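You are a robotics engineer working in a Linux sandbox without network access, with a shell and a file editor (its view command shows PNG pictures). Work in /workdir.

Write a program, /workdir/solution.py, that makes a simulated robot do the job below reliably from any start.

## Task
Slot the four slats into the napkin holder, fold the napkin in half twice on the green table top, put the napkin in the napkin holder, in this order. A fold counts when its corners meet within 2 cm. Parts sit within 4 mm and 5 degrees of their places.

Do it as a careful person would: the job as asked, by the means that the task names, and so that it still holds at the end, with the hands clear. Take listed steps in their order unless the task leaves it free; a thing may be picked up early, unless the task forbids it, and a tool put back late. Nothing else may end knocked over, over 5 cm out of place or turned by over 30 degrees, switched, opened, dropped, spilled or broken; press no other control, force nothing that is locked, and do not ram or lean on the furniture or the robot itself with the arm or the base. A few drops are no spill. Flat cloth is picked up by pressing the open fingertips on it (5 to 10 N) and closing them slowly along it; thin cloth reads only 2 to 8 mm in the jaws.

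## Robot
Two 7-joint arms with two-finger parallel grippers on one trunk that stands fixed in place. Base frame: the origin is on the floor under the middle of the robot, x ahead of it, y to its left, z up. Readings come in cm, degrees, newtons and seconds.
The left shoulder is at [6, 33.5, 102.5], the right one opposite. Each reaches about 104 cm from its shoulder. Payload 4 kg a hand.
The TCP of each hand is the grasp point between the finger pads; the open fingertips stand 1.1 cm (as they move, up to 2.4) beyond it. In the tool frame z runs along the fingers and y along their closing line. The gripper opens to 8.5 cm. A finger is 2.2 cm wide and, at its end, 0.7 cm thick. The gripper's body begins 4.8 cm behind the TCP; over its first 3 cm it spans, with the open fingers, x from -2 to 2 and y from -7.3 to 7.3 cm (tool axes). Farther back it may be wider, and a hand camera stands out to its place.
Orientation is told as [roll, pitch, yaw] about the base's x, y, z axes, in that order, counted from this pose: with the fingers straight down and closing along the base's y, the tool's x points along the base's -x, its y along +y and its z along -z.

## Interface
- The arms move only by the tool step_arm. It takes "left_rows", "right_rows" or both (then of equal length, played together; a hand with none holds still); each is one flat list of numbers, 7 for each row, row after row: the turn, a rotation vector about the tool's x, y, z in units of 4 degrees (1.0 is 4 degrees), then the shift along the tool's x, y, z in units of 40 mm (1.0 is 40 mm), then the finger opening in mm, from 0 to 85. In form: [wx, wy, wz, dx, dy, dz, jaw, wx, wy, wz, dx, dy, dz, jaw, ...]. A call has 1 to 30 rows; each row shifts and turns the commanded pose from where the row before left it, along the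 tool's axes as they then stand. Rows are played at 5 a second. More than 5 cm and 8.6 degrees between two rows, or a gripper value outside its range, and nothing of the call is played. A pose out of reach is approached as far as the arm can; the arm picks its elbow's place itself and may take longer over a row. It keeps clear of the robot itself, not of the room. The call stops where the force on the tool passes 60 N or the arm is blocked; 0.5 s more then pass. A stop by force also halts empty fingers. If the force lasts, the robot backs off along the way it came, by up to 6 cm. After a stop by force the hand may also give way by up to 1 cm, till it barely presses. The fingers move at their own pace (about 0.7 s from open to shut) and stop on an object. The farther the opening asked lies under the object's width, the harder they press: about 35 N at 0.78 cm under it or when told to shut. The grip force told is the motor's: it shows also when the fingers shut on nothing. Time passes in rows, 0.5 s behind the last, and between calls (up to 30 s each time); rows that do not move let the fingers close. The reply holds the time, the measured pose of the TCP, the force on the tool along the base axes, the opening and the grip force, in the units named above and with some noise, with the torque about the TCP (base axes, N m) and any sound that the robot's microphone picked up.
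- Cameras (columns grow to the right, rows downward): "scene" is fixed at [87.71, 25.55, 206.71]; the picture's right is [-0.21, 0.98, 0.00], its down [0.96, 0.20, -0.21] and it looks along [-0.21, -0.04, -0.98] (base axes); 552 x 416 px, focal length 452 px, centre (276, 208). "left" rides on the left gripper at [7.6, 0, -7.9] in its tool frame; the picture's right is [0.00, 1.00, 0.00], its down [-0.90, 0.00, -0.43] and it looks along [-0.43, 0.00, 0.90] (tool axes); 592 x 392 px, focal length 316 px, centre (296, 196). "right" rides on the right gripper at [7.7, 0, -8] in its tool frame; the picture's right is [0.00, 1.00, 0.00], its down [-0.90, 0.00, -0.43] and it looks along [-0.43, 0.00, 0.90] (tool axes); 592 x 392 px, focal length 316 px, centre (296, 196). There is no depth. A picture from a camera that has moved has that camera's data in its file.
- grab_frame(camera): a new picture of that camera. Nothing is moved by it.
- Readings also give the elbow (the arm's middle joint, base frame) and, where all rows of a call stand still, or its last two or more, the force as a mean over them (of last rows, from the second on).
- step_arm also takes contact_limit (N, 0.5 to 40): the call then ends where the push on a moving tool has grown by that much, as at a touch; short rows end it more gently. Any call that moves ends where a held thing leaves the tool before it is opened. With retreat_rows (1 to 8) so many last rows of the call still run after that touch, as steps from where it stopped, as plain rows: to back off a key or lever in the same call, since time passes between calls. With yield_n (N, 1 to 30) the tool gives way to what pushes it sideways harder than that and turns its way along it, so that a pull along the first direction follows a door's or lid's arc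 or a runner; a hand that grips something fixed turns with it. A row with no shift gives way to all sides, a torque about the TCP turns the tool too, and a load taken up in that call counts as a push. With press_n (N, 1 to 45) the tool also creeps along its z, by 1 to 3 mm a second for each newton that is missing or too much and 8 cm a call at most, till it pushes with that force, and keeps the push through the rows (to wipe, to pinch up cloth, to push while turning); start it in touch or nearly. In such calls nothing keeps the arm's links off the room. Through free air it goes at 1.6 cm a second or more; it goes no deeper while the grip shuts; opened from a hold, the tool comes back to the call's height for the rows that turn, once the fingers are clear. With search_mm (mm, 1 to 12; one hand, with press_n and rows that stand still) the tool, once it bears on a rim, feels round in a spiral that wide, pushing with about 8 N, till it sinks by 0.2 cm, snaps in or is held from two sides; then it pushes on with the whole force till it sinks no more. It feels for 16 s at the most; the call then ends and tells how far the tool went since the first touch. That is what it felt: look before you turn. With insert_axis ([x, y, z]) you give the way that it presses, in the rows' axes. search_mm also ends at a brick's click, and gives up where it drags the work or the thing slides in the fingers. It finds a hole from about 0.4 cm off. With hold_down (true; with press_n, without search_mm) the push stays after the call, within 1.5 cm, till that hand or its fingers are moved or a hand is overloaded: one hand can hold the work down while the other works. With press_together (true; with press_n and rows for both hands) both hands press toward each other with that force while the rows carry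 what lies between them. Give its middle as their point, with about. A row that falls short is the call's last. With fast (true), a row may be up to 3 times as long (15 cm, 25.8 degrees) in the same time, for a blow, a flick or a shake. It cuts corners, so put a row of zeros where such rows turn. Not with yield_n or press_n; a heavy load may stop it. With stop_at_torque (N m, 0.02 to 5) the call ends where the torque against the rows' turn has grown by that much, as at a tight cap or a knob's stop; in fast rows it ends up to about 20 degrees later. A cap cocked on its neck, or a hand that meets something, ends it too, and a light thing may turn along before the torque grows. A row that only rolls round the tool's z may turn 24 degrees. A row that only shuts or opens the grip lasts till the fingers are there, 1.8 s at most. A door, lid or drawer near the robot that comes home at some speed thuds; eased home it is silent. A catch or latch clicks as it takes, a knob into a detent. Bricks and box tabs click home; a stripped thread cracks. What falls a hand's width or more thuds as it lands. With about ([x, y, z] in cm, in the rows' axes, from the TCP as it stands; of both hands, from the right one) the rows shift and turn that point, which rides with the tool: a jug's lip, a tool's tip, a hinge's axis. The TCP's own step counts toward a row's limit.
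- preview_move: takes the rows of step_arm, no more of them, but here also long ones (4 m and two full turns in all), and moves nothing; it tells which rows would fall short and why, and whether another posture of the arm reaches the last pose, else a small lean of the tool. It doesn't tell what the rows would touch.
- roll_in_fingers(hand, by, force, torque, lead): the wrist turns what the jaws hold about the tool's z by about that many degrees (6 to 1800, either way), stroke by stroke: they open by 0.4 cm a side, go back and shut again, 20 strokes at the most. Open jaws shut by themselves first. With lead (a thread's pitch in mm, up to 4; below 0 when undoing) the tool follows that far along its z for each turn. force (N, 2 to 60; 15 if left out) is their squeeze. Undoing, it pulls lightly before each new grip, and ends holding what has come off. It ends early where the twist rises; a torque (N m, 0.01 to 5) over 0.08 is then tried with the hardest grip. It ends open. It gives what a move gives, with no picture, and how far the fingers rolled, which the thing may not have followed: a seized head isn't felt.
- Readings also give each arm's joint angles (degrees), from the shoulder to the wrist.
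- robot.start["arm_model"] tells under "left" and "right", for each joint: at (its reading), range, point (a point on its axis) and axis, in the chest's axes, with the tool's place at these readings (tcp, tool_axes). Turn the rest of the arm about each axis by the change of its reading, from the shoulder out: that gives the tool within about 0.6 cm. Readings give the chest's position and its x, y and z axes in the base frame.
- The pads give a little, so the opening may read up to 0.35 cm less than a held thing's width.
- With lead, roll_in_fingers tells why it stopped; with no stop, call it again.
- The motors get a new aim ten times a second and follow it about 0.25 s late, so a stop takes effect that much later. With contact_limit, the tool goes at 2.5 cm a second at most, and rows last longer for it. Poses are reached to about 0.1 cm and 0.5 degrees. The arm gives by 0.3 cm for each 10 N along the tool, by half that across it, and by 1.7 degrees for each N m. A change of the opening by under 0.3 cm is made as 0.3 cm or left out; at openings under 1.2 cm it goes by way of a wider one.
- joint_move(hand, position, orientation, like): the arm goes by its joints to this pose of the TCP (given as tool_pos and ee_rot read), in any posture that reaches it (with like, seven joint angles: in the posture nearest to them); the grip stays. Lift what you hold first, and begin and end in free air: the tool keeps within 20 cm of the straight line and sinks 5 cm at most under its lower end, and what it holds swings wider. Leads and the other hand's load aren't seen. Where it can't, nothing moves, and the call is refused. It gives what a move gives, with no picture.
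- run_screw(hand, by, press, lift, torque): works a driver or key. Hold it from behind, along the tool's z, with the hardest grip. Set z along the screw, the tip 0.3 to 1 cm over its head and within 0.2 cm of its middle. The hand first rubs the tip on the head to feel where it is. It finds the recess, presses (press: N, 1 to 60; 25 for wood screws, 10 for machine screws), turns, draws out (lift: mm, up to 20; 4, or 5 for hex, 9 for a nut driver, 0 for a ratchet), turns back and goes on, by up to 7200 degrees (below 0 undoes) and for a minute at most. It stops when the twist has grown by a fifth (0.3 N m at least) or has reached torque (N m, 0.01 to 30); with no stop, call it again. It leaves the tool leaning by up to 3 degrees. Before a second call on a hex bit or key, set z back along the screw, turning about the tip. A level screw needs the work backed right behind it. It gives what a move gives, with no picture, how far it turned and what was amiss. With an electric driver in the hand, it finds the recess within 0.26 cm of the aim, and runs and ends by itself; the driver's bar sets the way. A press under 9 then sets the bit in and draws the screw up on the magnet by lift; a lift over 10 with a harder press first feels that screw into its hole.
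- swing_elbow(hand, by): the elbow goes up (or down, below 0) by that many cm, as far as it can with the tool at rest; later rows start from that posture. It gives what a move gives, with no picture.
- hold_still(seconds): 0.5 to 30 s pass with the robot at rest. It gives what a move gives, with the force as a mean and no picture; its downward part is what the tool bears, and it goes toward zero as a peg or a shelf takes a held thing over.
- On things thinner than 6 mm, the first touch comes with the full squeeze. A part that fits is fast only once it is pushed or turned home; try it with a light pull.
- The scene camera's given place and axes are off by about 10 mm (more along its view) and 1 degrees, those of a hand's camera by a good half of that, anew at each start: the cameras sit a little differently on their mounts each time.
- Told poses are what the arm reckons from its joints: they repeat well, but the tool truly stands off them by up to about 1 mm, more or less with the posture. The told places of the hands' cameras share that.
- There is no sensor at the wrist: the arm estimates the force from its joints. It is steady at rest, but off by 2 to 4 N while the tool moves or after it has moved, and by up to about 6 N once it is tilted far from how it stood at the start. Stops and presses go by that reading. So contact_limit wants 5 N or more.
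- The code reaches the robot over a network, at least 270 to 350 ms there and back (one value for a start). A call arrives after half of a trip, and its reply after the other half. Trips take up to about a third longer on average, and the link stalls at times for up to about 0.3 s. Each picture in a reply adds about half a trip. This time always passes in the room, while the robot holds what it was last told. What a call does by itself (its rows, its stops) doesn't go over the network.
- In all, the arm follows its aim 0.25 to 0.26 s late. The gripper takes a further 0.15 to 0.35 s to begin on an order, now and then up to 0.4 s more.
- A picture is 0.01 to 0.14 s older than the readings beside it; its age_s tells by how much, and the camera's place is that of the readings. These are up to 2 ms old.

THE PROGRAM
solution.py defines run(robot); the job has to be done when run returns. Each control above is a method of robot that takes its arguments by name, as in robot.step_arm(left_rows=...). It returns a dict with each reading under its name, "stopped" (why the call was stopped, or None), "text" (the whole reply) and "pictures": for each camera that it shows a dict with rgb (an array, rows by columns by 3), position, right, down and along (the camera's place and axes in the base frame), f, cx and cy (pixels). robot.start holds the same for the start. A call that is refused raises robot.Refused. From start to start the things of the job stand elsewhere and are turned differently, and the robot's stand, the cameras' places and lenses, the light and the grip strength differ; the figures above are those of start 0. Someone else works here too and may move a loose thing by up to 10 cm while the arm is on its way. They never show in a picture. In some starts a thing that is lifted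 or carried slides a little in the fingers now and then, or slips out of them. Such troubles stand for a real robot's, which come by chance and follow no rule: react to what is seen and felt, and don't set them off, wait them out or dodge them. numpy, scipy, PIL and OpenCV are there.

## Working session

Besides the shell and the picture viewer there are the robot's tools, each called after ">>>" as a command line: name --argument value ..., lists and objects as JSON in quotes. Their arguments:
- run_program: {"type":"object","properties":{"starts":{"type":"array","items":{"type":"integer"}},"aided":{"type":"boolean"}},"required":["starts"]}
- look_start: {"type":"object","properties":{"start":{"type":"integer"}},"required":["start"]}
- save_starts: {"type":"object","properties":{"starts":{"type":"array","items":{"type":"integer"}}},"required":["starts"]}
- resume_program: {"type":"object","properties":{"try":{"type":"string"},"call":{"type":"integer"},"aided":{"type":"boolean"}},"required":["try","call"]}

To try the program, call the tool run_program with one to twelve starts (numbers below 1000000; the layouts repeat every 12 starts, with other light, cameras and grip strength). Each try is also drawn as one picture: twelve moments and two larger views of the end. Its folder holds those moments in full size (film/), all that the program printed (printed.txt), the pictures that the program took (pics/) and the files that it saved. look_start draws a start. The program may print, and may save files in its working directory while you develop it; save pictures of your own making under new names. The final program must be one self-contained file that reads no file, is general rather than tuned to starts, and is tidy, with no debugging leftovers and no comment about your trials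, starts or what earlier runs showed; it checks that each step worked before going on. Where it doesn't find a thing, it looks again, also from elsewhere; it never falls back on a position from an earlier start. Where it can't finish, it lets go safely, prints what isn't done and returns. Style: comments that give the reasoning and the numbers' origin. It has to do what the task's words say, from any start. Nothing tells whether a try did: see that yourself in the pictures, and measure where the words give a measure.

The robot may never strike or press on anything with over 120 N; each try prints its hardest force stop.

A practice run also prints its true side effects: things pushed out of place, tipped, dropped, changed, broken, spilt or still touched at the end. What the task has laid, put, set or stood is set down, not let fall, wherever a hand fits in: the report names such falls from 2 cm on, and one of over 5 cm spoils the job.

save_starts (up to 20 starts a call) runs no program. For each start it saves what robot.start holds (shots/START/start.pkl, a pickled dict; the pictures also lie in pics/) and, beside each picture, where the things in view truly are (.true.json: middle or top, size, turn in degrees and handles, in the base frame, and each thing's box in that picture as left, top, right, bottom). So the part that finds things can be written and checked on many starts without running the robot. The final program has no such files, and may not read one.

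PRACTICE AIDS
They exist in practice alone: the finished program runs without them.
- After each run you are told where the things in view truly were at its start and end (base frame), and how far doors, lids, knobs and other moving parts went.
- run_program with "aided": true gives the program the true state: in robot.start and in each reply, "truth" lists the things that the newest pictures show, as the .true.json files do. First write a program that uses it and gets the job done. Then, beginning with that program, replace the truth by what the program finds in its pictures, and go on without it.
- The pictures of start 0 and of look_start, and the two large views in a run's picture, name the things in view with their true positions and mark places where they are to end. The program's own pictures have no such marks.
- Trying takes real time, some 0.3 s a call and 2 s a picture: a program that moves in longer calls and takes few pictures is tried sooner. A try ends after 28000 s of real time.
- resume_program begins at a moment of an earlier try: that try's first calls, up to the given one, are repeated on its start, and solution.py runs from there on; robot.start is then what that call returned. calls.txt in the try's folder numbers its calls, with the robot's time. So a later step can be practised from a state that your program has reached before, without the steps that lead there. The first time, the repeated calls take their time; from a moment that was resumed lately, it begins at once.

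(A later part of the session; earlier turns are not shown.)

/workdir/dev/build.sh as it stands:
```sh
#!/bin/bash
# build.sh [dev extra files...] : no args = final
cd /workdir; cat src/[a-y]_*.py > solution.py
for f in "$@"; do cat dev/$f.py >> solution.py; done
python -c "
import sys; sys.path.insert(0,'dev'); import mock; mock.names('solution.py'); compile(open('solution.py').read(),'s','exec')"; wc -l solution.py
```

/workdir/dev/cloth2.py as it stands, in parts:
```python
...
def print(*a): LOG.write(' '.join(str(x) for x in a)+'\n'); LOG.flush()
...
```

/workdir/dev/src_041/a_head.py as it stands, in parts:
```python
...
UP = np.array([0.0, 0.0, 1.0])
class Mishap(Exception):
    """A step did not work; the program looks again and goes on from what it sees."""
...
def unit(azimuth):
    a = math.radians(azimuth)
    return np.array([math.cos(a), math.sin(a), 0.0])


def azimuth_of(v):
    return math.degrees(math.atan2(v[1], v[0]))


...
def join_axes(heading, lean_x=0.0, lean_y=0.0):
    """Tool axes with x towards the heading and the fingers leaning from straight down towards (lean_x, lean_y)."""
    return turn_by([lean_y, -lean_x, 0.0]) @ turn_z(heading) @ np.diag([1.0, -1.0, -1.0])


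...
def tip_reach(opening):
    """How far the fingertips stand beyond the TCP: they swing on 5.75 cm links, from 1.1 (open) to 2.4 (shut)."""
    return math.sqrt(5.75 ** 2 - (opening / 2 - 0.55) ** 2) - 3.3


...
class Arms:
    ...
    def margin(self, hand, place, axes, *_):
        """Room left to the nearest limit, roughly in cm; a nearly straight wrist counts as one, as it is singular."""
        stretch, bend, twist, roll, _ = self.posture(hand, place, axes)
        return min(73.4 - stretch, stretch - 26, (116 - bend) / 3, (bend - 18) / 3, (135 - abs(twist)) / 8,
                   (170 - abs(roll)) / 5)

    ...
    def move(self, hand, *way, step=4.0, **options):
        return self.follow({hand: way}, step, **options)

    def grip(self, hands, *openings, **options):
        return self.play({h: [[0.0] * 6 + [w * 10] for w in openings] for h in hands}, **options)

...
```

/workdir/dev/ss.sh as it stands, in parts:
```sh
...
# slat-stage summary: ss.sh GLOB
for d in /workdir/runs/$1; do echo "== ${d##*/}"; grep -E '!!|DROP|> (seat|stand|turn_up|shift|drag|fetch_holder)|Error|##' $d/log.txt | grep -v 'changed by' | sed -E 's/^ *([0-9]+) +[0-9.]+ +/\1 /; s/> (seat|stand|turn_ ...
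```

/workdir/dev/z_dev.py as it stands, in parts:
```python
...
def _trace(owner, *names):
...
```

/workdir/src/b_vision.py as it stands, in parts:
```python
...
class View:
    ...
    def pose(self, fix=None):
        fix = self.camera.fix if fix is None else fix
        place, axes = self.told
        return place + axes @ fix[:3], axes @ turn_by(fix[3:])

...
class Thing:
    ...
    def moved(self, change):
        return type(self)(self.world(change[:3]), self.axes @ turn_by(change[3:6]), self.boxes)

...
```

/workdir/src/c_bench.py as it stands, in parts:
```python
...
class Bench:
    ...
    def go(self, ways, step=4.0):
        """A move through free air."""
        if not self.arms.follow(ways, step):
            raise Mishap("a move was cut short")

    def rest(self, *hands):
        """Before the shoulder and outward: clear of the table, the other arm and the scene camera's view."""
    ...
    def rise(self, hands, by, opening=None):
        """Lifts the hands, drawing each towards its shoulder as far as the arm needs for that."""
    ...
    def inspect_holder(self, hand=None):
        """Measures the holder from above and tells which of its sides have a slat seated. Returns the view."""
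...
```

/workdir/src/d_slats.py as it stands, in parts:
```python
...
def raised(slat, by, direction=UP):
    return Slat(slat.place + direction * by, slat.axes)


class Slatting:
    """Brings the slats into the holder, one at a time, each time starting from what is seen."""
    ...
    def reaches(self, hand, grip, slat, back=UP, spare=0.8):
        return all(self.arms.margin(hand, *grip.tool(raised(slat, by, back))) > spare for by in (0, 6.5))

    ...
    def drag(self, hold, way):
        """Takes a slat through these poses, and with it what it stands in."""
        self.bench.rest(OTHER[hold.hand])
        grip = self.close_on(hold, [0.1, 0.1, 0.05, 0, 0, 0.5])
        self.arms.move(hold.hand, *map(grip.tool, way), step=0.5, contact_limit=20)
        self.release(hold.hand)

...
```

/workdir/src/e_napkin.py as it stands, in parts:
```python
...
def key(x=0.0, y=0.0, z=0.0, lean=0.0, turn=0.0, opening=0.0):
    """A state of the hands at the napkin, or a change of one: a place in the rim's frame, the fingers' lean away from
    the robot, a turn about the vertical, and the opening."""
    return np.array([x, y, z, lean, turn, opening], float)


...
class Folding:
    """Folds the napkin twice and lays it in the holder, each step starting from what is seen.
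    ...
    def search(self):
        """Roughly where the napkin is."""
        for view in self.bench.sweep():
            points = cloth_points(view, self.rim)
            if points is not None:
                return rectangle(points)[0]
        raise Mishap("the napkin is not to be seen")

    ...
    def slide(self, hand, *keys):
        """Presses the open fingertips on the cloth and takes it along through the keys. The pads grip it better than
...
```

```bash
cd /workdir; printf '\n' >> src/a_head.py; printf '\n' >> src/b_vision.py; dev/build.sh; cat > dev/jump.py <<'EOF'
import glob,re,json,numpy as np
n=0
for d in sorted(glob.glob('/workdir/runs/0*')):
    try: L=open(d+'/log.txt').read().split('\n')
    except Exception: continue
    last={}; seen=False; stage=''
    for l in L:
        if '> ' in l: stage=l.split('> ')[1].split()[0] if l.split('> ')[1].split() else stage
        if ' pic ' not in l: continue
        cur={}
        for k in ('na','sl'):
            m=re.search(k+r'(\[[^\]]*\])',l)
            if m: cur[k]=np.array(json.loads(m[1]))[:2]
        for k,v in cur.items():
            seen=True
            if k in last and np.linalg.norm(v-last[k])>1.5: print(d[-12:],l.split()[0],k,last[k],v,stage)
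            last[k]=v
    n+=seen
print(n)
EOF
python dev/jump.py | tail -50
```

```text
1741 solution.py
/029_start26 142 sl [67.8 55.5] [69.3 55.6] inspect_holder
/029_start26 183 sl [70.7 55.8] [72.3 55.7] inspect_holder
/029_start26 203 sl [72.3 55.7] [73.9 55.8] inspect_holder
/029_start26 223 sl [73.9 55.8] [75.4 55.5] inspect_holder
/029_start26 288 sl [76.9 55.2] [78.8 55.1] loose_spots
/029_start26 309 sl [78.8 55.1] [80.4 54.8] loose_spots
/029_start26 329 sl [80.4 54.8] [81.9 54.5] loose_spots
/029_start26 349 sl [81.9 54.5] [83.6 54.4] loose_spots
/029_start26 370 sl [83.6 54.4] [85.2 54.3] loose_spots
/029_start26 390 sl [85.2 54.3] [86.8 54. ] loose_spots
/029_start26 410 sl [86.8 54. ] [89.  53.8] loose_spots
/029_start26 430 sl [89.  53.8] [91.2 53.4] loose_spots
/029_start26 450 sl [91.2 53.4] [93.2 53. ] loose_spots
/029_start26 471 sl [93.2 53. ] [95.3 52.7] loose_spots
/038_start24 303 sl [60.1 54.2] [58.7 55.3] let_go
/040_start57 187 sl [62.7 58.6] [61.1 58.3] let_go
/040_start59 264 sl [63.8 58.1] [62.3 58.3] let_go
/041_start56 170 na [66.6 -6. ] [65.9 -3.6] carry
89
```

```bash
cd /workdir; cat > dev/fault.py <<'EOF'

# fault injection, by layout
_FS = {}
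def _once(name, nth):
    _FS[name] = _FS.get(name, 0) + 1; return _FS[name] == nth
def _fault(): return FAULTS.get(_S.get('L'), ('none',))
def _shove(bench, hand, direction, by, off=0):
    arms, h = bench.arms, bench.holder
    n = max((h.axes @ unit(a) for a in (0, 90, 180, 270)), key=lambda n: n @ unit(direction))
    p = h.place - n * 14.5 + np.cross(UP, n) * off; p[2] = bench.level + 0.35 + tip_reach(0)
    out = unit(azimuth_of(p - arms.shoulder[hand]))
    opts = [join_axes(azimuth_of(n) + a, *out[:2] * t) for t in (0, 8, 16) for a in (0, 180, 90, -90)]
    axes = next((a for a in opts if min(arms.margin(hand, q, a) for q in (p + 12 * UP, p, p + n * (by + 1.4))) > 0.5), opts[-4])
    log('FAULT shove', n, by)
    bench.go({hand: [(p + 12 * UP, axes, 0), (p + 2 * UP, axes, 0)]})
    arms.move(hand, (p, axes), (p + n * (by + 1.4), axes), step=0.6); arms.move(hand, (p + n * by, axes), step=0.6)
    bench.rise([hand], 14); bench.rest(hand); log('FAULT done')
_seat = Slatting.seat
def _fseat(s, hand, *a):
    f = _fault()
    if f[0] == 'holder' and hand == 'left' and s.arms.pose('left')[0][1] > 40 and _once('seat', f[1]): _shove(s.bench, 'right', *f[2:])
    return _seat(s, hand, *a)
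Slatting.seat = _fseat
_take = Slatting.take
def _ftake(s, hold):
    f = _fault()
    if f[0] == 'rack' and _once('take', f[1]):
        by = max(b for b in range(0, f[3] + 1) if s.reaches(hold.hand, hold.grip, raised(hold.slat, b, unit(f[2])), UP, -0.5))
        log('FAULT rack', by); s.drag(hold, [raised(hold.slat, by, unit(f[2]))]); log('FAULT done')
    return _take(s, hold)
Slatting.take = _ftake
def _nudge(s, dx, dy, turn):
    log('FAULT napkin'); a = key(*s.napkin.middle, turn=90); s.slide('left', a, a + key(dx, dy, 0, turn=turn)); s.bench.rest('left'); log('FAULT done')
_ns = Folding.next_step
def _fns(s, napkin):
    f = _fault()
    if f[0] == 'napkin' and _once('ns', f[1]): _nudge(s, *f[2:])
    return _ns(s, napkin)
Folding.next_step = _fns
_scoop = Folding.scoop
def _fscoop(s, *a):
    f = _fault()
    if f[0] == 'scoop' and _once('scoop', f[1]): _nudge(s, *f[2:])
    if f[0] == 'late' and s.folds == 2 and _once('late', 1): s.bench.rest('left'); _shove(s.bench, 'right', *f[1:])
    if f[0] == 'ride' and s.folds == 2 and _once('ride', 1):
        global still_there
        still_there = lambda *a: True
        h = s.bench.holder; n = max((unit(a) for a in (0, 90, 180, 270)), key=lambda n: (h.axes @ n)[0])
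        s.bench.holder = h.moved(np.r_[n * f[1], 0, 0, 0]); log('FAULT ride')
    return _scoop(s, *a)
Folding.scoop = _fscoop
_fc = Folding.find_corners
def _ffc(s, *a):
    f = _fault()
    if f[0] == 'corners' and _once('fc', f[1]): log('FAULT corners'); raise Mishap('injected')
    if f[0] == 'lose' and _once('fc', f[1]):
        log('FAULT lose'); s.arms.grip([f[2]], 2, 2, 2); s.arms.move(f[2], (s.arms.pose(f[2])[0] + [-3, 0, 3], s.arms.pose(f[2])[1])); s.arms.grip([f[2]], 0, 0, 0); raise Mishap('injected')
    return _fc(s, *a)
Folding.find_corners = _ffc
Slatting.run = lambda s: _sr(s) if _fault()[0] not in ('napkin', 'scoop', 'corners', 'lose') else s.bench.inspect_holder() and None
_trace(Slatting, 'drag', 'fetch_holder')
EOF
cat > dev/var2.py <<'EOF'
SLATS = True
PEEK = False
VARIANT = {}
FAULTS = {0: ('holder', 1, 0, 9, 2), 7: ('holder', 1, 0, 8), 1: ('holder', 2, -90, 9, 1), 2: ('late', -90, 6), 3: ('rack', 1, 20, 9), 4: ('rack', 2, -100, 6),
          5: ('napkin', 1, 8, 3, 15), 6: ('scoop', 2, 7, 3, 20), 8: ('ride', 3.2), 9: ('lose', 1, 'right'), 10: ('corners', 1), 11: ('corners', 2)}
EOF
dev/build.sh z_dev var2 cl fault; for s in 48 51 54 55 56 57 59 60 61 62 63 64; do echo $s $(grep -m1 variant runs/041_start$s/log.txt); done
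```

```text
UNDEFINED _F in _brief
1925 solution.py
48 31 73.2 variant 0 None
51 30 72.6 variant 3 None
54 30 72.4 variant 6 None
55 31 72.4 variant 7 None
56 30 73.0 variant 8 None
57 31 74.5 variant 9 None
59 30 71.5 variant 11 None
60 32 75.5 variant 0 None
61 30 74.7 variant 1 None
62 30 73.1 variant 2 None
63 30 71.1 variant 3 None
64 31 73.3 variant 4 None
```

>>> run_program --starts '[12,13,14,15,16,17,18,19,20,21,22,23]' --aided true

```text
start 12: the program ran to its end; ended at 804 s after 350 calls; force stops 0; side effects: none; picture: runs/042_start12/film.png
truly, at the start (base frame, cm): napkin holder middle [66.6, -10.3, 76.1], turned -163.0 degrees; side slat middle [60.1, 56.7, 76.6], turned -126.0 degrees; side slat middle [62.8, 54.7, 76.6], turned -126.0 degrees; side slat middle [65.6, 52.7, 76.6], turned -126.0 degrees; side slat middle [68.3, 50.7, 76.6], turned -126.0 degrees; napkin middle [67.0, 25.1, 74.0], its own corners [[51.0, 42.4, 74.1], [50.0, 10.1, 74.1], [82.2, 8.5, 74.1], [83.2, 40.8, 74.1]], 100% lying open; green table top top [79.8, 25.0, 74.0], turned -90.0 degrees; napkin holder top [66.6, -10.3, 75.0], turned -163.0 degrees; slotted block middle [64.2, 53.7, 74.9], turned -126.0 degrees
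truly, at the end (base frame, cm): napkin holder middle [74.9, -8.0, 76.1], turned -163.0 degrees; side slat middle [71.9, 2.0, 77.0], turned -163.0 degrees; side slat middle [65.0, -10.9, 77.0], turned 107.0 degrees; side slat middle [84.9, -4.9, 77.0], turned 107.0 degrees; side slat middle [77.9, -17.9, 77.0], turned 17.0 degrees; napkin middle [74.7, -8.2, 75.4], its own corners [[69.4, -17.7, 75.2], [69.3, -17.0, 75.3], [69.6, -17.8, 75.3], [69.4, -17.6, 75.1]], 27% lying open; green table top top [79.8, 25.0, 74.0], turned -90.0 degrees; napkin holder top [74.9, -8.0, 75.0], turned -163.0 degrees; blue cased muffin middle [48.3, -61.5, 77.1], turned -129.0 degrees; red cased muffin middle [48.3, -69.5, 77.1], turned 106.0 degrees; green cased muffin middle [56.3, -61.5, 77.1], turned 12.0 degrees; blue cased muffin middle [56.3, -69.5, 77.1], turned -113.0 degrees; green cased muffin middle [64.3, -61.5, 77.1], turned -160.0 degrees; slotted block middle [64.2, 53.7, 74.9], turned -126.0 degrees; muffin board middle [60.3, -69.5, 74.4], turned -90.0 degrees; red cased muffin middle [64.3, -69.5, 77.1], turned 90.0 degrees

start 13: the program ran to its end; ended at 865 s after 360 calls; force stops 0; side effects: none; picture: runs/042_start13/film.png
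truly, at the start (base frame, cm): napkin holder middle [68.3, -7.4, 76.1], turned 18.0 degrees; side slat middle [57.0, 60.3, 76.6], turned -104.0 degrees; side slat middle [60.3, 59.5, 76.6], turned -104.0 degrees; side slat middle [63.6, 58.7, 76.6], turned -104.0 degrees; side slat middle [66.9, 57.9, 76.6], turned -104.0 degrees; napkin middle [74.6, 28.8, 74.0], its own corners [[58.4, 45.9, 74.1], [57.7, 13.6, 74.1], [90.0, 12.3, 74.1], [90.6, 44.6, 74.1]], 100% lying open; green table top top [79.8, 30.0, 74.0], turned -90.0 degrees; napkin holder top [68.3, -7.4, 75.0], turned 18.0 degrees; slotted block middle [62.0, 59.1, 74.9], turned -104.0 degrees
truly, at the end (base frame, cm): napkin holder middle [70.6, -15.7, 76.1], turned 18.0 degrees; side slat middle [80.5, -12.5, 77.0], turned -72.0 degrees; side slat middle [67.5, -5.8, 77.0], turned 18.0 degrees; side slat middle [60.7, -18.9, 77.0], turned 108.0 degrees; side slat middle [73.8, -25.7, 77.0], turned -162.0 degrees; napkin middle [70.1, -16.3, 75.4], its own corners [[65.1, -26.2, 75.1], [65.2, -25.4, 75.3], [65.4, -25.8, 75.3], [64.9, -25.9, 75.1]], 27% lying open; green table top top [79.8, 30.0, 74.0], turned -90.0 degrees; napkin holder top [70.6, -15.7, 75.0], turned 18.0 degrees; blue cased muffin middle [48.3, -56.5, 77.1], turned -129.0 degrees; red cased muffin middle [48.3, -64.5, 77.1], turned 106.0 degrees; green cased muffin middle [56.3, -56.5, 77.1], turned 12.0 degrees; blue cased muffin middle [56.3, -64.5, 77.1], turned -113.0 degrees; green cased muffin middle [64.3, -56.5, 77.1], turned -160.0 degrees; muffin board middle [60.3, -64.5, 74.4], turned -90.0 degrees; slotted block middle [61.8, 59.1, 74.9], turned -104.0 degrees; red cased muffin middle [64.3, -64.5, 77.1],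 turned 90.0 degrees

start 14: the program ran to its end; ended at 815 s after 339 calls; force stops 0; side effects: none; picture: runs/042_start14/film.png
truly, at the start (base frame, cm): napkin holder middle [67.8, -7.5, 76.1], turned 89.0 degrees; side slat middle [63.6, 58.1, 76.6], turned -122.0 degrees; side slat middle [66.5, 56.3, 76.6], turned -122.0 degrees; side slat middle [69.4, 54.5, 76.6], turned -122.0 degrees; side slat middle [72.3, 52.7, 76.6], turned -122.0 degrees; napkin middle [76.3, 25.7, 74.0], its own corners [[60.7, 43.4, 74.1], [58.9, 11.1, 74.1], [91.1, 8.7, 74.1], [92.9, 41.0, 74.1]], 100% lying open; green table top top [79.8, 25.0, 74.0], turned -90.0 degrees; napkin holder top [67.8, -7.5, 75.0], turned 89.0 degrees; slotted block middle [68.0, 55.4, 74.9], turned -122.0 degrees
truly, at the end (base frame, cm): napkin holder middle [67.3, -13.1, 76.1], turned 88.0 degrees; side slat middle [67.7, -2.7, 77.0], turned 178.0 degrees; side slat middle [77.7, -13.3, 77.0], turned -92.0 degrees; side slat middle [56.9, -12.7, 77.0], turned 88.0 degrees; side slat middle [67.0, -23.4, 77.0], turned 178.0 degrees; napkin middle [66.3, -12.9, 75.7], its own corners [[59.9, -20.2, 75.1], [59.7, -19.2, 75.2], [59.5, -20.3, 75.3], [60.1, -20.0, 75.1]], 24% lying open; green table top top [79.8, 25.0, 74.0], turned -90.0 degrees; napkin holder top [67.3, -13.1, 75.0], turned 88.0 degrees; blue cased muffin middle [48.3, -61.5, 77.1], turned -129.0 degrees; red cased muffin middle [48.3, -69.5, 77.1], turned 106.0 degrees; green cased muffin middle [56.3, -61.5, 77.1], turned 12.0 degrees; blue cased muffin middle [56.3, -69.5, 77.1], turned -113.0 degrees; green cased muffin middle [64.3, -61.5, 77.1], turned -160.0 degrees; muffin board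 middle [60.3, -69.5, 74.4], turned -90.0 degrees; red cased muffin middle [64.3, -69.5, 77.1], turned 90.0 degrees; slotted block middle [68.0, 55.4, 74.9], turned -122.0 degrees

start 15: the program ran to its end; ended at 753 s after 319 calls; force stops 0; side effects: none; picture: runs/042_start15/film.png
truly, at the start (base frame, cm): napkin holder middle [73.1, -8.2, 76.1], turned 153.0 degrees; side slat middle [64.3, 61.3, 76.6], turned -123.0 degrees; side slat middle [67.1, 59.5, 76.6], turned -123.0 degrees; side slat middle [70.0, 57.6, 76.6], turned -123.0 degrees; side slat middle [72.9, 55.8, 76.6], turned -123.0 degrees; napkin middle [70.3, 25.0, 74.0], its own corners [[53.8, 41.9, 74.1], [53.6, 9.5, 74.1], [85.9, 8.7, 74.1], [86.1, 41.0, 74.1]], 100% lying open; green table top top [79.8, 25.0, 74.0], turned -90.0 degrees; napkin holder top [73.1, -8.2, 75.0], turned 153.0 degrees; slotted block middle [68.6, 58.6, 74.9], turned -123.0 degrees
truly, at the end (base frame, cm): napkin holder middle [73.1, -8.3, 76.1], turned 152.0 degrees; side slat middle [63.9, -3.5, 77.0], turned 62.0 degrees; side slat middle [68.2, -17.5, 77.0], turned 152.0 degrees; side slat middle [77.9, 0.9, 77.0], turned 152.0 degrees; side slat middle [82.3, -13.2, 77.0], turned -118.0 degrees; napkin middle [72.6, -8.3, 75.4], its own corners [[62.0, -10.8, 75.2], [62.3, -11.0, 75.2], [62.1, -11.2, 75.3], [62.5, -10.5, 75.1]], 28% lying open; green table top top [79.8, 25.0, 74.0], turned -90.0 degrees; napkin holder top [73.1, -8.3, 75.0], turned 152.0 degrees; blue cased muffin middle [48.3, -61.5, 77.1], turned -129.0 degrees; green cased muffin middle [56.3, -61.5, 77.1], turned 12.0 degrees; green cased muffin middle [64.3, -61.5, 77.1], turned -160.0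 degrees; muffin board middle [60.3, -69.5, 74.4], turned -90.0 degrees; blue cased muffin middle [72.3, -61.5, 77.1], turned -176.0 degrees; green cased muffin middle [72.3, -69.5, 77.1], turned -35.0 degrees; slotted block middle [74.6, 58.0, 74.9], turned -123.0 degrees

start 16: the program ran to its end; ended at 874 s after 379 calls; force stops 0; side effects: none; picture: runs/042_start16/film.png
truly, at the start (base frame, cm): napkin holder middle [71.3, -13.0, 76.1], turned -146.0 degrees; side slat middle [58.3, 53.5, 76.6], turned -100.0 degrees; side slat middle [61.7, 52.9, 76.6], turned -100.0 degrees; side slat middle [65.0, 52.3, 76.6], turned -100.0 degrees; side slat middle [68.4, 51.7, 76.6], turned -100.0 degrees; napkin middle [74.4, 24.7, 74.0], its own corners [[56.8, 40.4, 74.1], [58.9, 8.2, 74.1], [91.1, 9.6, 74.1], [89.1, 41.8, 74.1]], 100% lying open; green table top top [79.8, 25.0, 74.0], turned -90.0 degrees; napkin holder top [71.3, -13.0, 75.0], turned -146.0 degrees; slotted block middle [63.3, 52.6, 74.9], turned -100.0 degrees
truly, at the end (base frame, cm):

start 17: the program ran to its end; ended at 387 s after 161 calls; force stops 0; side effects: none; picture: runs/042_start17/film.png
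truly, at the start (base frame, cm): napkin holder middle [64.1, -9.2, 76.1], turned 2.0 degrees; side slat middle [57.2, 52.8, 76.6], turned -73.0 degrees; side slat middle [60.4, 53.8, 76.6], turned -73.0 degrees; side slat middle [63.7, 54.8, 76.6], turned -73.0 degrees; side slat middle [66.9, 55.8, 76.6], turned -73.0 degrees; napkin middle [70.3, 24.9, 74.0], its own corners [[53.8, 41.9, 74.1], [53.6, 9.5, 74.1], [85.9, 8.6, 74.1], [86.2, 41.0, 74.1]], 100% lying open; green table top top [79.8, 25.0, 74.0], turned -90.0 degrees; napkin holder top [64.1, -9.2, 75.0], turned 2.0 degrees; slotted block middle [62.1, 54.3, 74.9], turned -73.0 degrees
truly, at the end (base frame, cm): napkin holder middle [64.1, -9.2, 76.1], turned 2.0 degrees; side slat middle [57.2, 52.8, 76.6], turned -73.0 degrees; side slat middle [60.4, 53.8, 76.6], turned -73.0 degrees; side slat middle [63.7, 54.8, 76.6], turned -73.0 degrees; side slat middle [66.9, 55.8, 76.6], turned -73.0 degrees; napkin middle [63.3, -9.7, 75.4], its own corners [[55.8, -17.2, 75.1], [55.5, -17.2, 75.2], [55.7, -17.5, 75.3], [55.9, -16.7, 75.1]], 28% lying open; green table top top [79.8, 25.0, 74.0], turned -90.0 degrees; napkin holder top [64.1, -9.2, 75.0], turned 2.0 degrees; blue cased muffin middle [48.3, -61.5, 77.1], turned -129.0 degrees; slotted block middle [62.1, 54.3, 74.9], turned -73.0 degrees; muffin board middle [60.3, -69.5, 74.4], turned -90.0 degrees

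start 18: the program ran to its end; ended at 452 s after 181 calls; force stops 0; side effects: none; picture: runs/042_start18/film.png
truly, at the start (base frame, cm): napkin holder middle [70.8, -8.5, 76.1], turned 118.0 degrees; side slat middle [59.0, 52.8, 76.6], turned -70.0 degrees; side slat middle [62.2, 54.0, 76.6], turned -70.0 degrees; side slat middle [65.4, 55.1, 76.6], turned -70.0 degrees; side slat middle [68.6, 56.3, 76.6], turned -70.0 degrees; napkin middle [70.3, 24.9, 74.0], its own corners [[53.8, 41.9, 74.1], [53.6, 9.5, 74.1], [85.9, 8.6, 74.1], [86.2, 41.0, 74.1]], 100% lying open; green table top top [79.8, 25.0, 74.0], turned -90.0 degrees; napkin holder top [70.8, -8.5, 75.0], turned 118.0 degrees; slotted block middle [63.8, 54.5, 74.9], turned -70.0 degrees
truly, at the end (base frame, cm): napkin holder middle [70.8, -8.5, 76.1], turned 118.0 degrees; side slat middle [59.0, 52.8, 76.6], turned -70.0 degrees; side slat middle [62.2, 54.0, 76.6], turned -70.0 degrees; side slat middle [65.4, 55.1, 76.6], turned -70.0 degrees; side slat middle [68.6, 56.3, 76.6], turned -70.0 degrees; napkin middle [69.8, -8.5, 75.4], its own corners [[67.7, -18.9, 75.1], [66.4, -18.2, 75.4], [67.0, -19.1, 75.4], [66.0, -18.7, 75.4]], 27% lying open; green table top top [79.8, 25.0, 74.0], turned -90.0 degrees; napkin holder top [70.8, -8.5, 75.0], turned 118.0 degrees; blue cased muffin middle [48.3, -61.5, 77.1], turned -129.0 degrees; green cased muffin middle [64.3, -61.5, 77.1], turned -160.0 degrees; slotted block middle [63.8, 54.5, 74.9], turned -70.0 degrees; muffin board middle [60.3, -69.5, 74.4], turned -90.0 degrees; red cased muffin middle [64.3, -69.5, 77.1], turned 90.0 degrees; blue cased muffin middle [72.3, -61.5, 77.1], turned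 -176.0 degrees; green cased muffin middle [72.3, -69.5, 77.1], turned -35.0 degrees

start 19: the program ran to its end; ended at 904 s after 411 calls; force stops 0; side effects: none; picture: runs/042_start19/film.png
truly, at the start (base frame, cm): napkin holder middle [74.7, -11.8, 76.1], turned 75.0 degrees; side slat middle [63.4, 54.6, 76.6], turned -97.0 degrees; side slat middle [66.8, 54.1, 76.6], turned -97.0 degrees; side slat middle [70.2, 53.7, 76.6], turned -97.0 degrees; side slat middle [73.5, 53.3, 76.6], turned -97.0 degrees; napkin middle [67.2, 26.1, 74.0], its own corners [[51.0, 43.3, 74.1], [50.3, 11.0, 74.1], [82.6, 9.7, 74.1], [83.2, 42.0, 74.1]], 100% lying open; green table top top [79.8, 25.0, 74.0], turned -90.0 degrees; napkin holder top [74.7, -11.8, 75.0], turned 75.0 degrees; slotted block middle [68.5, 53.9, 74.9], turned -97.0 degrees
truly, at the end (base frame, cm): napkin holder middle [78.5, -11.4, 76.1], turned 67.0 degrees; side slat middle [82.6, -1.9, 77.0], turned -23.0 degrees; side slat middle [74.4, -21.0, 77.0], turned 157.0 degrees; side slat middle [68.9, -7.3, 77.0], turned 67.0 degrees; side slat middle [88.0, -15.6, 77.0], turned 67.0 degrees; napkin middle [77.7, -11.6, 75.4], its own corners [[67.4, -15.4, 75.1], [67.8, -15.4, 75.3], [67.9, -15.7, 75.3], [68.1, -15.0, 75.1]], 27% lying open; green table top top [79.8, 25.0, 74.0], turned -90.0 degrees; napkin holder top [78.5, -11.4, 75.0], turned 67.0 degrees; blue cased muffin middle [48.3, -61.5, 77.1], turned -129.0 degrees; green cased muffin middle [56.3, -61.5, 77.1], turned 12.0 degrees; green cased muffin middle [64.3, -61.5, 77.1], turned -160.0 degrees; muffin board middle [60.3, -69.5, 74.4], turned -90.0 degrees; red cased muffin middle [64.3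, -69.5, 77.1], turned 90.0 degrees; slotted block middle [68.5, 53.9, 74.9], turned -97.0 degrees; blue cased muffin middle [72.3, -61.5, 77.1], turned -176.0 degrees; green cased muffin middle [72.3, -69.5, 77.1], turned -35.0 degrees

start 20: the program ran to its end; ended at 656 s after 277 calls; force stops 0; side effects: none; picture: runs/042_start20/film.png
truly, at the start (base frame, cm): napkin holder middle [66.6, -6.0, 76.1], turned -89.0 degrees; side slat middle [64.2, 56.6, 76.6], turned -113.0 degrees; side slat middle [67.4, 55.3, 76.6], turned -113.0 degrees; side slat middle [70.5, 54.0, 76.6], turned -113.0 degrees; side slat middle [73.6, 52.7, 76.6], turned -113.0 degrees; napkin middle [74.4, 24.7, 74.0], its own corners [[57.2, 40.8, 74.1], [58.5, 8.6, 74.1], [90.8, 9.2, 74.1], [89.5, 41.5, 74.1]], 100% lying open; green table top top [79.8, 25.0, 74.0], turned -90.0 degrees; napkin holder top [66.6, -6.0, 75.0], turned -89.0 degrees; slotted block middle [68.9, 54.7, 74.9], turned -113.0 degrees
truly, at the end (base frame, cm): napkin holder middle [66.6, -5.7, 76.1], turned -89.0 degrees; side slat middle [66.4, 4.7, 77.0], turned -179.0 degrees; side slat middle [56.2, -5.9, 77.0], turned 91.0 degrees; side slat middle [66.7, -16.2, 77.0], turned -179.0 degrees; side slat middle [77.0, -5.5, 77.0], turned 91.0 degrees; napkin middle [68.8, -6.2, 75.5], its own corners [[61.1, -14.1, 75.1], [61.3, -13.4, 75.3], [61.3, -13.9, 75.4], [61.3, -13.5, 75.1]], 26% lying open; green table top top [79.8, 25.0, 74.0], turned -90.0 degrees; napkin holder top [66.6, -5.7, 75.0], turned -89.0 degrees; blue cased muffin middle [48.3, -61.5, 77.1], turned -129.0 degrees; green cased muffin middle [56.3, -61.5, 77.1], turned 12.0 degrees; green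 cased muffin middle [64.3, -61.5, 77.1], turned -160.0 degrees; muffin board middle [60.3, -69.5, 74.4], turned -90.0 degrees; red cased muffin middle [64.3, -69.5, 77.1], turned 90.0 degrees; slotted block middle [68.9, 54.7, 74.9], turned -113.0 degrees; blue cased muffin middle [72.3, -61.5, 77.1], turned -176.0 degrees; green cased muffin middle [72.3, -69.5, 77.1], turned -35.0 degrees

start 21: the program ran to its end; ended at 380 s after 157 calls; force stops 0; side effects: none; picture: runs/042_start21/film.png
truly, at the start (base frame, cm): napkin holder middle [72.5, -11.8, 76.1], turned -162.0 degrees; side slat middle [57.9, 57.2, 76.6], turned -74.0 degrees; side slat middle [61.1, 58.1, 76.6], turned -74.0 degrees; side slat middle [64.4, 59.1, 76.6], turned -74.0 degrees; side slat middle [67.7, 60.0, 76.6], turned -74.0 degrees; napkin middle [70.3, 24.9, 74.0], its own corners [[53.8, 41.9, 74.1], [53.6, 9.5, 74.1], [85.9, 8.6, 74.1], [86.2, 41.0, 74.1]], 100% lying open; green table top top [79.8, 25.0, 74.0], turned -90.0 degrees; napkin holder top [72.5, -11.8, 75.0], turned -162.0 degrees; slotted block middle [62.8, 58.6, 74.9], turned -74.0 degrees
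truly, at the end (base frame, cm): napkin holder middle [72.5, -11.8, 76.1], turned -162.0 degrees; side slat middle [57.9, 57.2, 76.6], turned -74.0 degrees; side slat middle [61.1, 58.1, 76.6], turned -74.0 degrees; side slat middle [64.4, 59.1, 76.6], turned -74.0 degrees; side slat middle [67.7, 60.0, 76.6], turned -74.0 degrees; napkin middle [72.7, -11.5, 75.4], its own corners [[65.6, -19.1, 75.1], [68.0, -20.2, 75.6], [68.0, -21.2, 75.5], [67.2, -20.9, 76.0]], 29% lying open; green table top top [79.8, 25.0, 74.0], turned -90.0 degrees; napkin holder top [72.5, -11.8, 75.0], turned -162.0 degrees; blue cased muffin middle [48.3, -61.5, 77.1], turned -129.0 degrees; red cased muffin middle [48.3, -69.5, 77.1], turned 106.0 degrees; green cased muffin middle [56.3, -61.5, 77.1], turned 12.0 degrees; blue cased muffin middle [56.3, -69.5, 77.1], turned -113.0 degrees; slotted block middle [62.8, 58.6, 74.9], turned -74.0 degrees; green cased muffin middle [64.3, -61.5, 77.1], turned -160.0 degrees; muffin board middle [60.3, -69.5, 74.4], turned -90.0 degrees

start 22: the program ran to its end; ended at 453 s after 185 calls; force stops 0; side effects: none; picture: runs/042_start22/film.png
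truly, at the start (base frame, cm): napkin holder middle [71.2, -7.2, 76.1], turned 72.0 degrees; side slat middle [60.5, 61.6, 76.6], turned -117.0 degrees; side slat middle [63.5, 60.0, 76.6], turned -117.0 degrees; side slat middle [66.6, 58.4, 76.6], turned -117.0 degrees; side slat middle [69.6, 56.9, 76.6], turned -117.0 degrees; napkin middle [73.5, 23.0, 74.0], its own corners [[57.3, 40.1, 74.1], [56.6, 7.9, 74.1], [88.9, 6.5, 74.1], [89.6, 38.9, 74.1]], 100% lying open; green table top top [79.8, 25.0, 74.0], turned -90.0 degrees; napkin holder top [71.2, -7.2, 75.0], turned 72.0 degrees; slotted block middle [65.1, 59.2, 74.9], turned -117.0 degrees
truly, at the end (base frame, cm): napkin holder middle [71.2, -7.2, 76.1], turned 72.0 degrees; side slat middle [60.5, 61.6, 76.6], turned -117.0 degrees; side slat middle [63.5, 60.0, 76.6], turned -117.0 degrees; side slat middle [66.6, 58.4, 76.6], turned -117.0 degrees; side slat middle [69.6, 56.9, 76.6], turned -117.0 degrees; napkin middle [70.5, -7.4, 75.4], its own corners [[60.6, -12.1, 75.1], [60.8, -11.7, 75.3], [61.0, -12.2, 75.3], [60.9, -11.3, 75.1]], 27% lying open; green table top top [79.8, 25.0, 74.0], turned -90.0 degrees; napkin holder top [71.2, -7.2, 75.0], turned 72.0 degrees; blue cased muffin middle [48.3, -61.5, 77.1], turned -129.0 degrees; green cased muffin middle [56.3, -61.5, 77.1], turned 12.0 degrees; blue cased muffin middle [56.3, -69.5, 77.1], turned -113.0 degrees; green cased muffin middle [64.3, -61.5, 77.1], turned -160.0 degrees; muffin board middle [60.3, -69.5, 74.4], turned -90.0 degrees; slotted block middle [65.1, 59.2, 74.9], turned -117.0 degrees; red cased muffin middle [64.3, -69.5, 77.1], turned 90.0 degrees; blue cased muffin middle [72.3, -61.5, 77.1], turned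 -176.0 degrees

start 23: the program ran to its end; ended at 459 s after 183 calls; force stops 0; side effects: none; picture: runs/042_start23/film.png
truly, at the start (base frame, cm): napkin holder middle [69.6, -6.3, 76.1], turned -95.0 degrees; side slat middle [59.1, 57.8, 76.6], turned -88.0 degrees; side slat middle [62.5, 57.9, 76.6], turned -88.0 degrees; side slat middle [65.9, 58.0, 76.6], turned -88.0 degrees; side slat middle [69.3, 58.2, 76.6], turned -88.0 degrees; napkin middle [70.3, 24.9, 74.0], its own corners [[53.8, 41.9, 74.1], [53.6, 9.5, 74.1], [85.9, 8.6, 74.1], [86.2, 41.0, 74.1]], 100% lying open; green table top top [79.8, 25.0, 74.0], turned -90.0 degrees; napkin holder top [69.6, -6.3, 75.0], turned -95.0 degrees; slotted block middle [64.2, 58.0, 74.9], turned -88.0 degrees
truly, at the end (base frame, cm): napkin holder middle [69.6, -6.3, 76.1], turned -95.0 degrees; side slat middle [59.1, 57.8, 76.6], turned -88.0 degrees; side slat middle [62.5, 57.9, 76.6], turned -88.0 degrees; side slat middle [65.9, 58.0, 76.6], turned -88.0 degrees; side slat middle [69.3, 58.2, 76.6], turned -88.0 degrees; napkin middle [68.9, -6.2, 75.4], its own corners [[60.0, -12.2, 75.1], [60.3, -13.1, 75.1], [60.7, -13.3, 75.2], [60.4, -11.5, 75.1]], 28% lying open; green table top top [79.8, 25.0, 74.0], turned -90.0 degrees; napkin holder top [69.6, -6.3, 75.0], turned -95.0 degrees; blue cased muffin middle [48.3, -61.5, 77.1], turned -129.0 degrees; slotted block middle [64.2, 58.0, 74.9], turned -88.0 degrees; muffin board middle [60.3, -69.5, 74.4], turned -90.0 degrees
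```

```bash
cd /workdir; for d in runs/042_*; do echo "== ${d##*/} $(cat $d/printed.txt | head -3)"; grep -E '!!|FAULT|> (seat|stand|turn_up|shift|drag|fetch_holder|arrange|fold|fold_over|put_away|lies_inside|to_rim)|Error|##' $d/log.txt | grep -v 'changed by' | sed -E 's/^ *([0-9]+) +[0-9.]+ +/\1 /; s/> (seat|stand|turn_up|shift|drag|fetch_holder|arrange|fold_over|fold|put_away|lies_inside|to_rim).*/\1/; s/mv .*## stopped in row ([0-9]+) [^:]*: (.{22}).*/[r\1 \2]/; s/mv .*## heard/heard/; s/!! Mishap (the )?/!/; s/ \[[a-z_]+:[0-9]+.*, ([a-z_]+):[0-9]+, ([a-z_]+):[0-9]+\]/ @\1/' | tr '\n' ';' | cut -c1-1500; echo; done
```

```text
== 042_start12 
53 FAULT shove [0.96, 0.29, 0.0] 9;58 FAULT done;58 seat;61 !holder is no longer where it was @_fseat;62 stand;95 seat;107 fetch_holder;107 drag;138 seat;167 seat;198 stand;227 seat;244 fold;244 to_rim;272 arrange;283 fold_over;283 to_rim;309 arrange;320 put_away;324 to_rim;345 lies_inside;

== 042_start13 
53 seat;83 FAULT shove [0.31, -0.95, 0.0] 9;88 FAULT done;88 seat;120 seat;149 seat;180 stand;210 [r5 the held thing left th];211 !slat slipped out @take;235 seat;252 fold;252 to_rim;280 arrange;291 fold_over;291 to_rim;317 arrange;328 put_away;332 to_rim;355 lies_inside;

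== 042_start14 
52 seat;81 seat;82 [r18 the held thing left th];84 !slat slipped out @carry;108 seat;137 seat;166 seat;186 fold;186 to_rim;214 arrange;225 fold_over;225 to_rim;251 arrange;262 put_away;266 to_rim;277 FAULT shove [-0.04, -1.0, 0.0] 6;282 FAULT done;293 !holder is no longer where it was @next_step;306 put_away;313 to_rim;334 lies_inside;

== 042_start15 
45 FAULT rack 9;45 drag;55 FAULT done;58 !slat is no longer where it was @take;81 seat;110 seat;138 seat;167 stand;196 seat;213 fold;213 to_rim;241 arrange;252 fold_over;252 to_rim;278 arrange;289 put_away;293 to_rim;314 lies_inside;

== 042_start16 
54 seat;76 FAULT rack 6;76 drag;87 FAULT done;94 seat;95 [r17 the held thing left th];97 !slat slipped out @carry;114 turn_up;132 seat;137 !slat does not go in @_fseat;139 stand;168 seat;197 seat;227 stand;257 seat;274 fold;274 to_rim;302 arrange;312 fold_over;312 to_rim;338 arrange;349 put_away;353 to_rim;374 lies_inside;

== 042_start17 
38 FAULT napkin;45 FAULT done;46 fold;46 to_rim;49 !napkin has been moved @slide;56 fold;56 to_rim;84 arrange;94 fold_over;94 to_rim;120 arrange;131 put_away;135 to_rim;156 lies_inside;

== 042_start18 
39 fold;39 to_rim;67 arrange;78 fold_over;78 to_rim;87 FAULT napkin;94 FAULT done;96 !napkin has been moved @scoop;104 arrange;114 fold_over;114 to_rim;140 arrange;151 put_away;155 to_rim;176 lies_inside;

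== 042_start19 
54 FAULT shove [0.97, -0.25, 0.0] 8;59 FAULT done;59 seat;62 !holder is no longer where it was @_fseat;63 stand;94 seat;105 fetch_holder;105 drag;118 fetch_holder;118 drag;148 seat;177 stand;206 seat;236 stand;265 [r6 the held thing left th];266 !slat slipped out @take;288 seat;305 fold;305 to_rim;333 arrange;344 fold_over;344 to_rim;370 arrange;381 put_away;385 to_rim;406 lies_inside;

== 042_start20 
52 seat;81 seat;111 seat;140 seat;158 fold;158 to_rim;186 arrange;197 fold_over;197 to_rim;223 arrange;234 put_away;238 to_rim;248 FAULT ride;259 lies_inside;

== 042_start21 
40 fold;40 to_rim;57 FAULT lose;60 !injected @fold;70 arrange;81 fold_over;81 to_rim;107 arrange;118 put_away;122 to_rim;143 lies_inside;153 lies_inside;

== 042_start22 
39 fold;39 to_rim;56 FAULT corners;56 !injected @fold;69 arrange;79 fold;79 to_rim;107 arrange;118 fold_over;118 to_rim;144 arrange;155 put_away;159 to_rim;180 lies_inside;

== 042_start23 
39 fold;39 to_rim;67 arrange;78 fold_over;78 to_rim;93 FAULT corners;93 !injected @fold_over;106 arrange;116 fold_over;116 to_rim;142 arrange;153 put_away;157 to_rim;178 lies_inside;
```

```bash
cd /workdir; python dev/cs.py '042_*' | grep -v -E 'seen-exp|variant' | cut -c1-200
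```

```text
== 042_start12
  61 153.0 !! Mishap the holder is no longer where it was [next_slat:986, handle:1086, _fseat:1886, seat:1194]
   253 fold  top 74.1 s[33.6,33.1] t-1.1 f0.93
   292 fold_over [-0.1,0.0] [0.2,-0.9] top 75.7 s[33.3,17.1] t0.7 f0.92
   324 put_away max 0.9 [[0.0,-0.1,0.1],[-0.6,0.6,0.1],[-0.5,0.0,0.1],[0.0,0.0,0.0]] top 76.6 
== 042_start13
  210 ## stopped in row 5 (right hand): the held thing left the tool; the commanded pose is now the measured one
  211 494.8 !! Mishap the slat slipped out [handle:1086, _ftake:1894, take:1149, check_held:1154]
   261 fold  top 74.1 s[33.7,33.0] t-0.9 f0.92
   300 fold_over [-0.3,0.3] [0.1,-0.9] top 75.7 s[33.2,17.0] t2.0 f0.92
   332 put_away max 0.6 [[0.0,0.0,0.0],[0.0,0.6,0.1],[0.0,0.1,0.2],[-0.2,0.3,0.0]] top 76.6 
== 042_start14
  82 ## stopped in row 18 (left hand): the held thing left the tool; the commanded pose is now the measured one
  84 199.5 !! Mishap the slat slipped out [_fseat:1886, seat:1179, carry:1169, check_held:1154]
   195 fold  top 74.1 s[33.5,33.1] t-0.9 f0.93
   234 fold_over [-0.1,0.2] [0.2,-0.5] top 75.7 s[33.2,17.1] t0.8 f0.91
   266 put_away max 0.4 [[-0.1,-0.3,0.1],[-0.3,0.0,0.1],[-0.1,-0.3,0.2],[0.0,0.0,0.0]] top 76.3 
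  293 690.9 !! Mishap the holder is no longer where it was [run:1426, _fns:1902, next_step:1452, put_away:1684]
   313 put_away max 0.6 [[0.0,-0.4,0.1],[-0.1,0.1,0.3],[0.2,-0.4,0.4],[0.0,0.0,0.0]] top 77.1 
== 042_start15
  58 139.6 !! Mishap the slat is no longer where it was [handle:1086, _ftake:1894, take:1147, close_on:1126]
   222 fold  top 74.1 s[33.6,33.0] t-1.2 f0.92
   261 fold_over [0.3,0.0] [0.4,-0.3] top 75.7 s[33.2,16.9] t0.6 f0.91
   293 put_away max 0.7 [[0.0,0.0,0.0],[-0.3,-0.1,0.1],[-0.2,-0.3,0.2],[0.3,0.2,0.0]] top 76.5 
== 042_start16
  95 ## stopped in row 17 (left hand): the held thing left the tool; the commanded pose is now the measured one
  97 227.7 !! Mishap the slat slipped out [_fseat:1886, seat:1179, carry:1169, check_held:1154]
  137 318.5 !! Mishap the slat does not go in [handle:1095, turn_up:1278, _fseat:1886, seat:1210]
   283 fold  top 74.1 s[33.6,33.0] t-0.7 f0.93
   321 fold_over  top 74.1 s[33.0,16.9] t1.6 f0.92
   353 put_away  top 74.1 
== 042_start17
  49 111.8 !! Mishap the napkin has been moved [fold:1614, to_rim:1594, slide:1541, check_unmoved:1487]
   55 fold  top 74.3 s[33.5,33.0] t12.6 f0.92
   65 fold  top 74.2 s[33.6,32.9] t-0.4 f0.92
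   103 fold_over [0.3,-0.4] [0.4,-0.2] top 75.7 s[33.1,16.9] t1.3 f0.92
   135 put_away max 1.0 [[0.0,0.0,0.0],[-0.7,-0.1,0.5],[-0.4,-0.3,0.5],[0.1,0.3,0.0]] top 77.0 
== 042_start18
   48 fold  top 74.1 s[34.3,34.1] t-0.8 f0.93
   87 fold_over [-1.9,0.7] [0.5,-1.4] top 76.0 s[34.1,17.8] t1.4 f0.90
  96 234.6 !! Mishap the napkin has been moved [fold_over:1639, _fscoop:1914, scoop:1605, check_unmoved:1487]
   123 fold_over [-2.0,0.7] [0.3,-1.4] top 75.9 s[34.0,17.8] t1.4 f0.90
   155 put_away max 1.8 [[0.0,0.0,0.0],[-1.2,1.2,0.1],[-1.3,0.1,0.0],[-1.6,0.8,0.0]] top 76.4 
== 042_start19
  62 160.0 !! Mishap the holder is no longer where it was [next_slat:986, handle:1086, _fseat:1886, seat:1194]
  265 ## stopped in row 6 (right hand): the held thing left the tool; the commanded pose is now the measured one
  266 568.0 !! Mishap the slat slipped out [handle:1086, _ftake:1894, take:1149, check_held:1154]
   314 fold  top 74.1 s[33.5,32.9] t-0.8 f0.93
   353 fold_over [0.3,-0.1] [0.4,-0.2] top 75.8 s[33.1,16.8] t1.3 f0.92
   385 put_away max 1.2 [[0.0,0.0,0.0],[0.3,-0.2,1.0],[0.4,-0.4,1.0],[0.4,0.2,0.0]] top 77.3 
== 042_start20
   167 fold  top 74.1 s[33.6,33.0] t-1.7 f0.93
   206 fold_over [-0.1,0.4] [0.1,-0.9] top 75.8 s[33.2,16.9] t1.2 f0.92
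   238 put_away max 0.5 [[0.0,0.0,0.0],[-0.1,0.5,0.2],[-0.1,0.1,0.2],[0.0,0.5,0.0]] top 76.5 
== 042_start21
   49 fold  top 74.2 s[33.6,33.0] t-0.6 f0.92
  60 141.1 !! Mishap injected [_fns:1902, next_step:1452, fold:1628, _ffc:1921]
   90 fold_over [0.8,-2.9] [1.2,-1.0] top 75.9 s[33.4,17.9] t-0.7 f0.92
   122 put_away max 3.5 [[0.0,0.0,0.0],[1.9,-2.1,0.1],[1.6,-3.1,0.1],[0.9,-2.7,0.0]] top 76.5 
== 042_start22
   48 fold  top 74.1 s[33.2,33.3] t-0.3 f0.92
  56 139.1 !! Mishap injected [_fns:1902, next_step:1452, fold:1628, _ffc:1919]
   88 fold  top 74.4 s[33.1,32.8] t-0.3 f0.93
   127 fold_over [-0.2,0.0] [0.0,-0.6] top 75.9 s[33.0,16.7] t2.4 f0.92
   159 put_away max 0.9 [[0.0,0.0,0.0],[-0.4,0.1,0.6],[0.0,-0.2,0.6],[-0.2,0.5,0.0]] top 77.1 
== 042_start23
   48 fold  top 74.1 s[33.6,33.0] t-0.9 f0.92
   87 fold_over [0.0,0.1] [0.4,-0.4] top 75.7 s[33.2,17.0] t1.1 f0.92
  93 227.6 !! Mishap injected [_fns:1902, next_step:1452, fold_over:1648, _ffc:1919]
   125 fold_over [1.0,0.1] [0.5,0.0] top 75.5 s[33.1,16.8] t0.1 f0.91
   157 put_away max 1.6 [[0.0,0.0,0.0],[0.4,-0.8,0.1],[0.7,-0.9,0.1],[0.6,0.7,0.0]] top 77.0 
```

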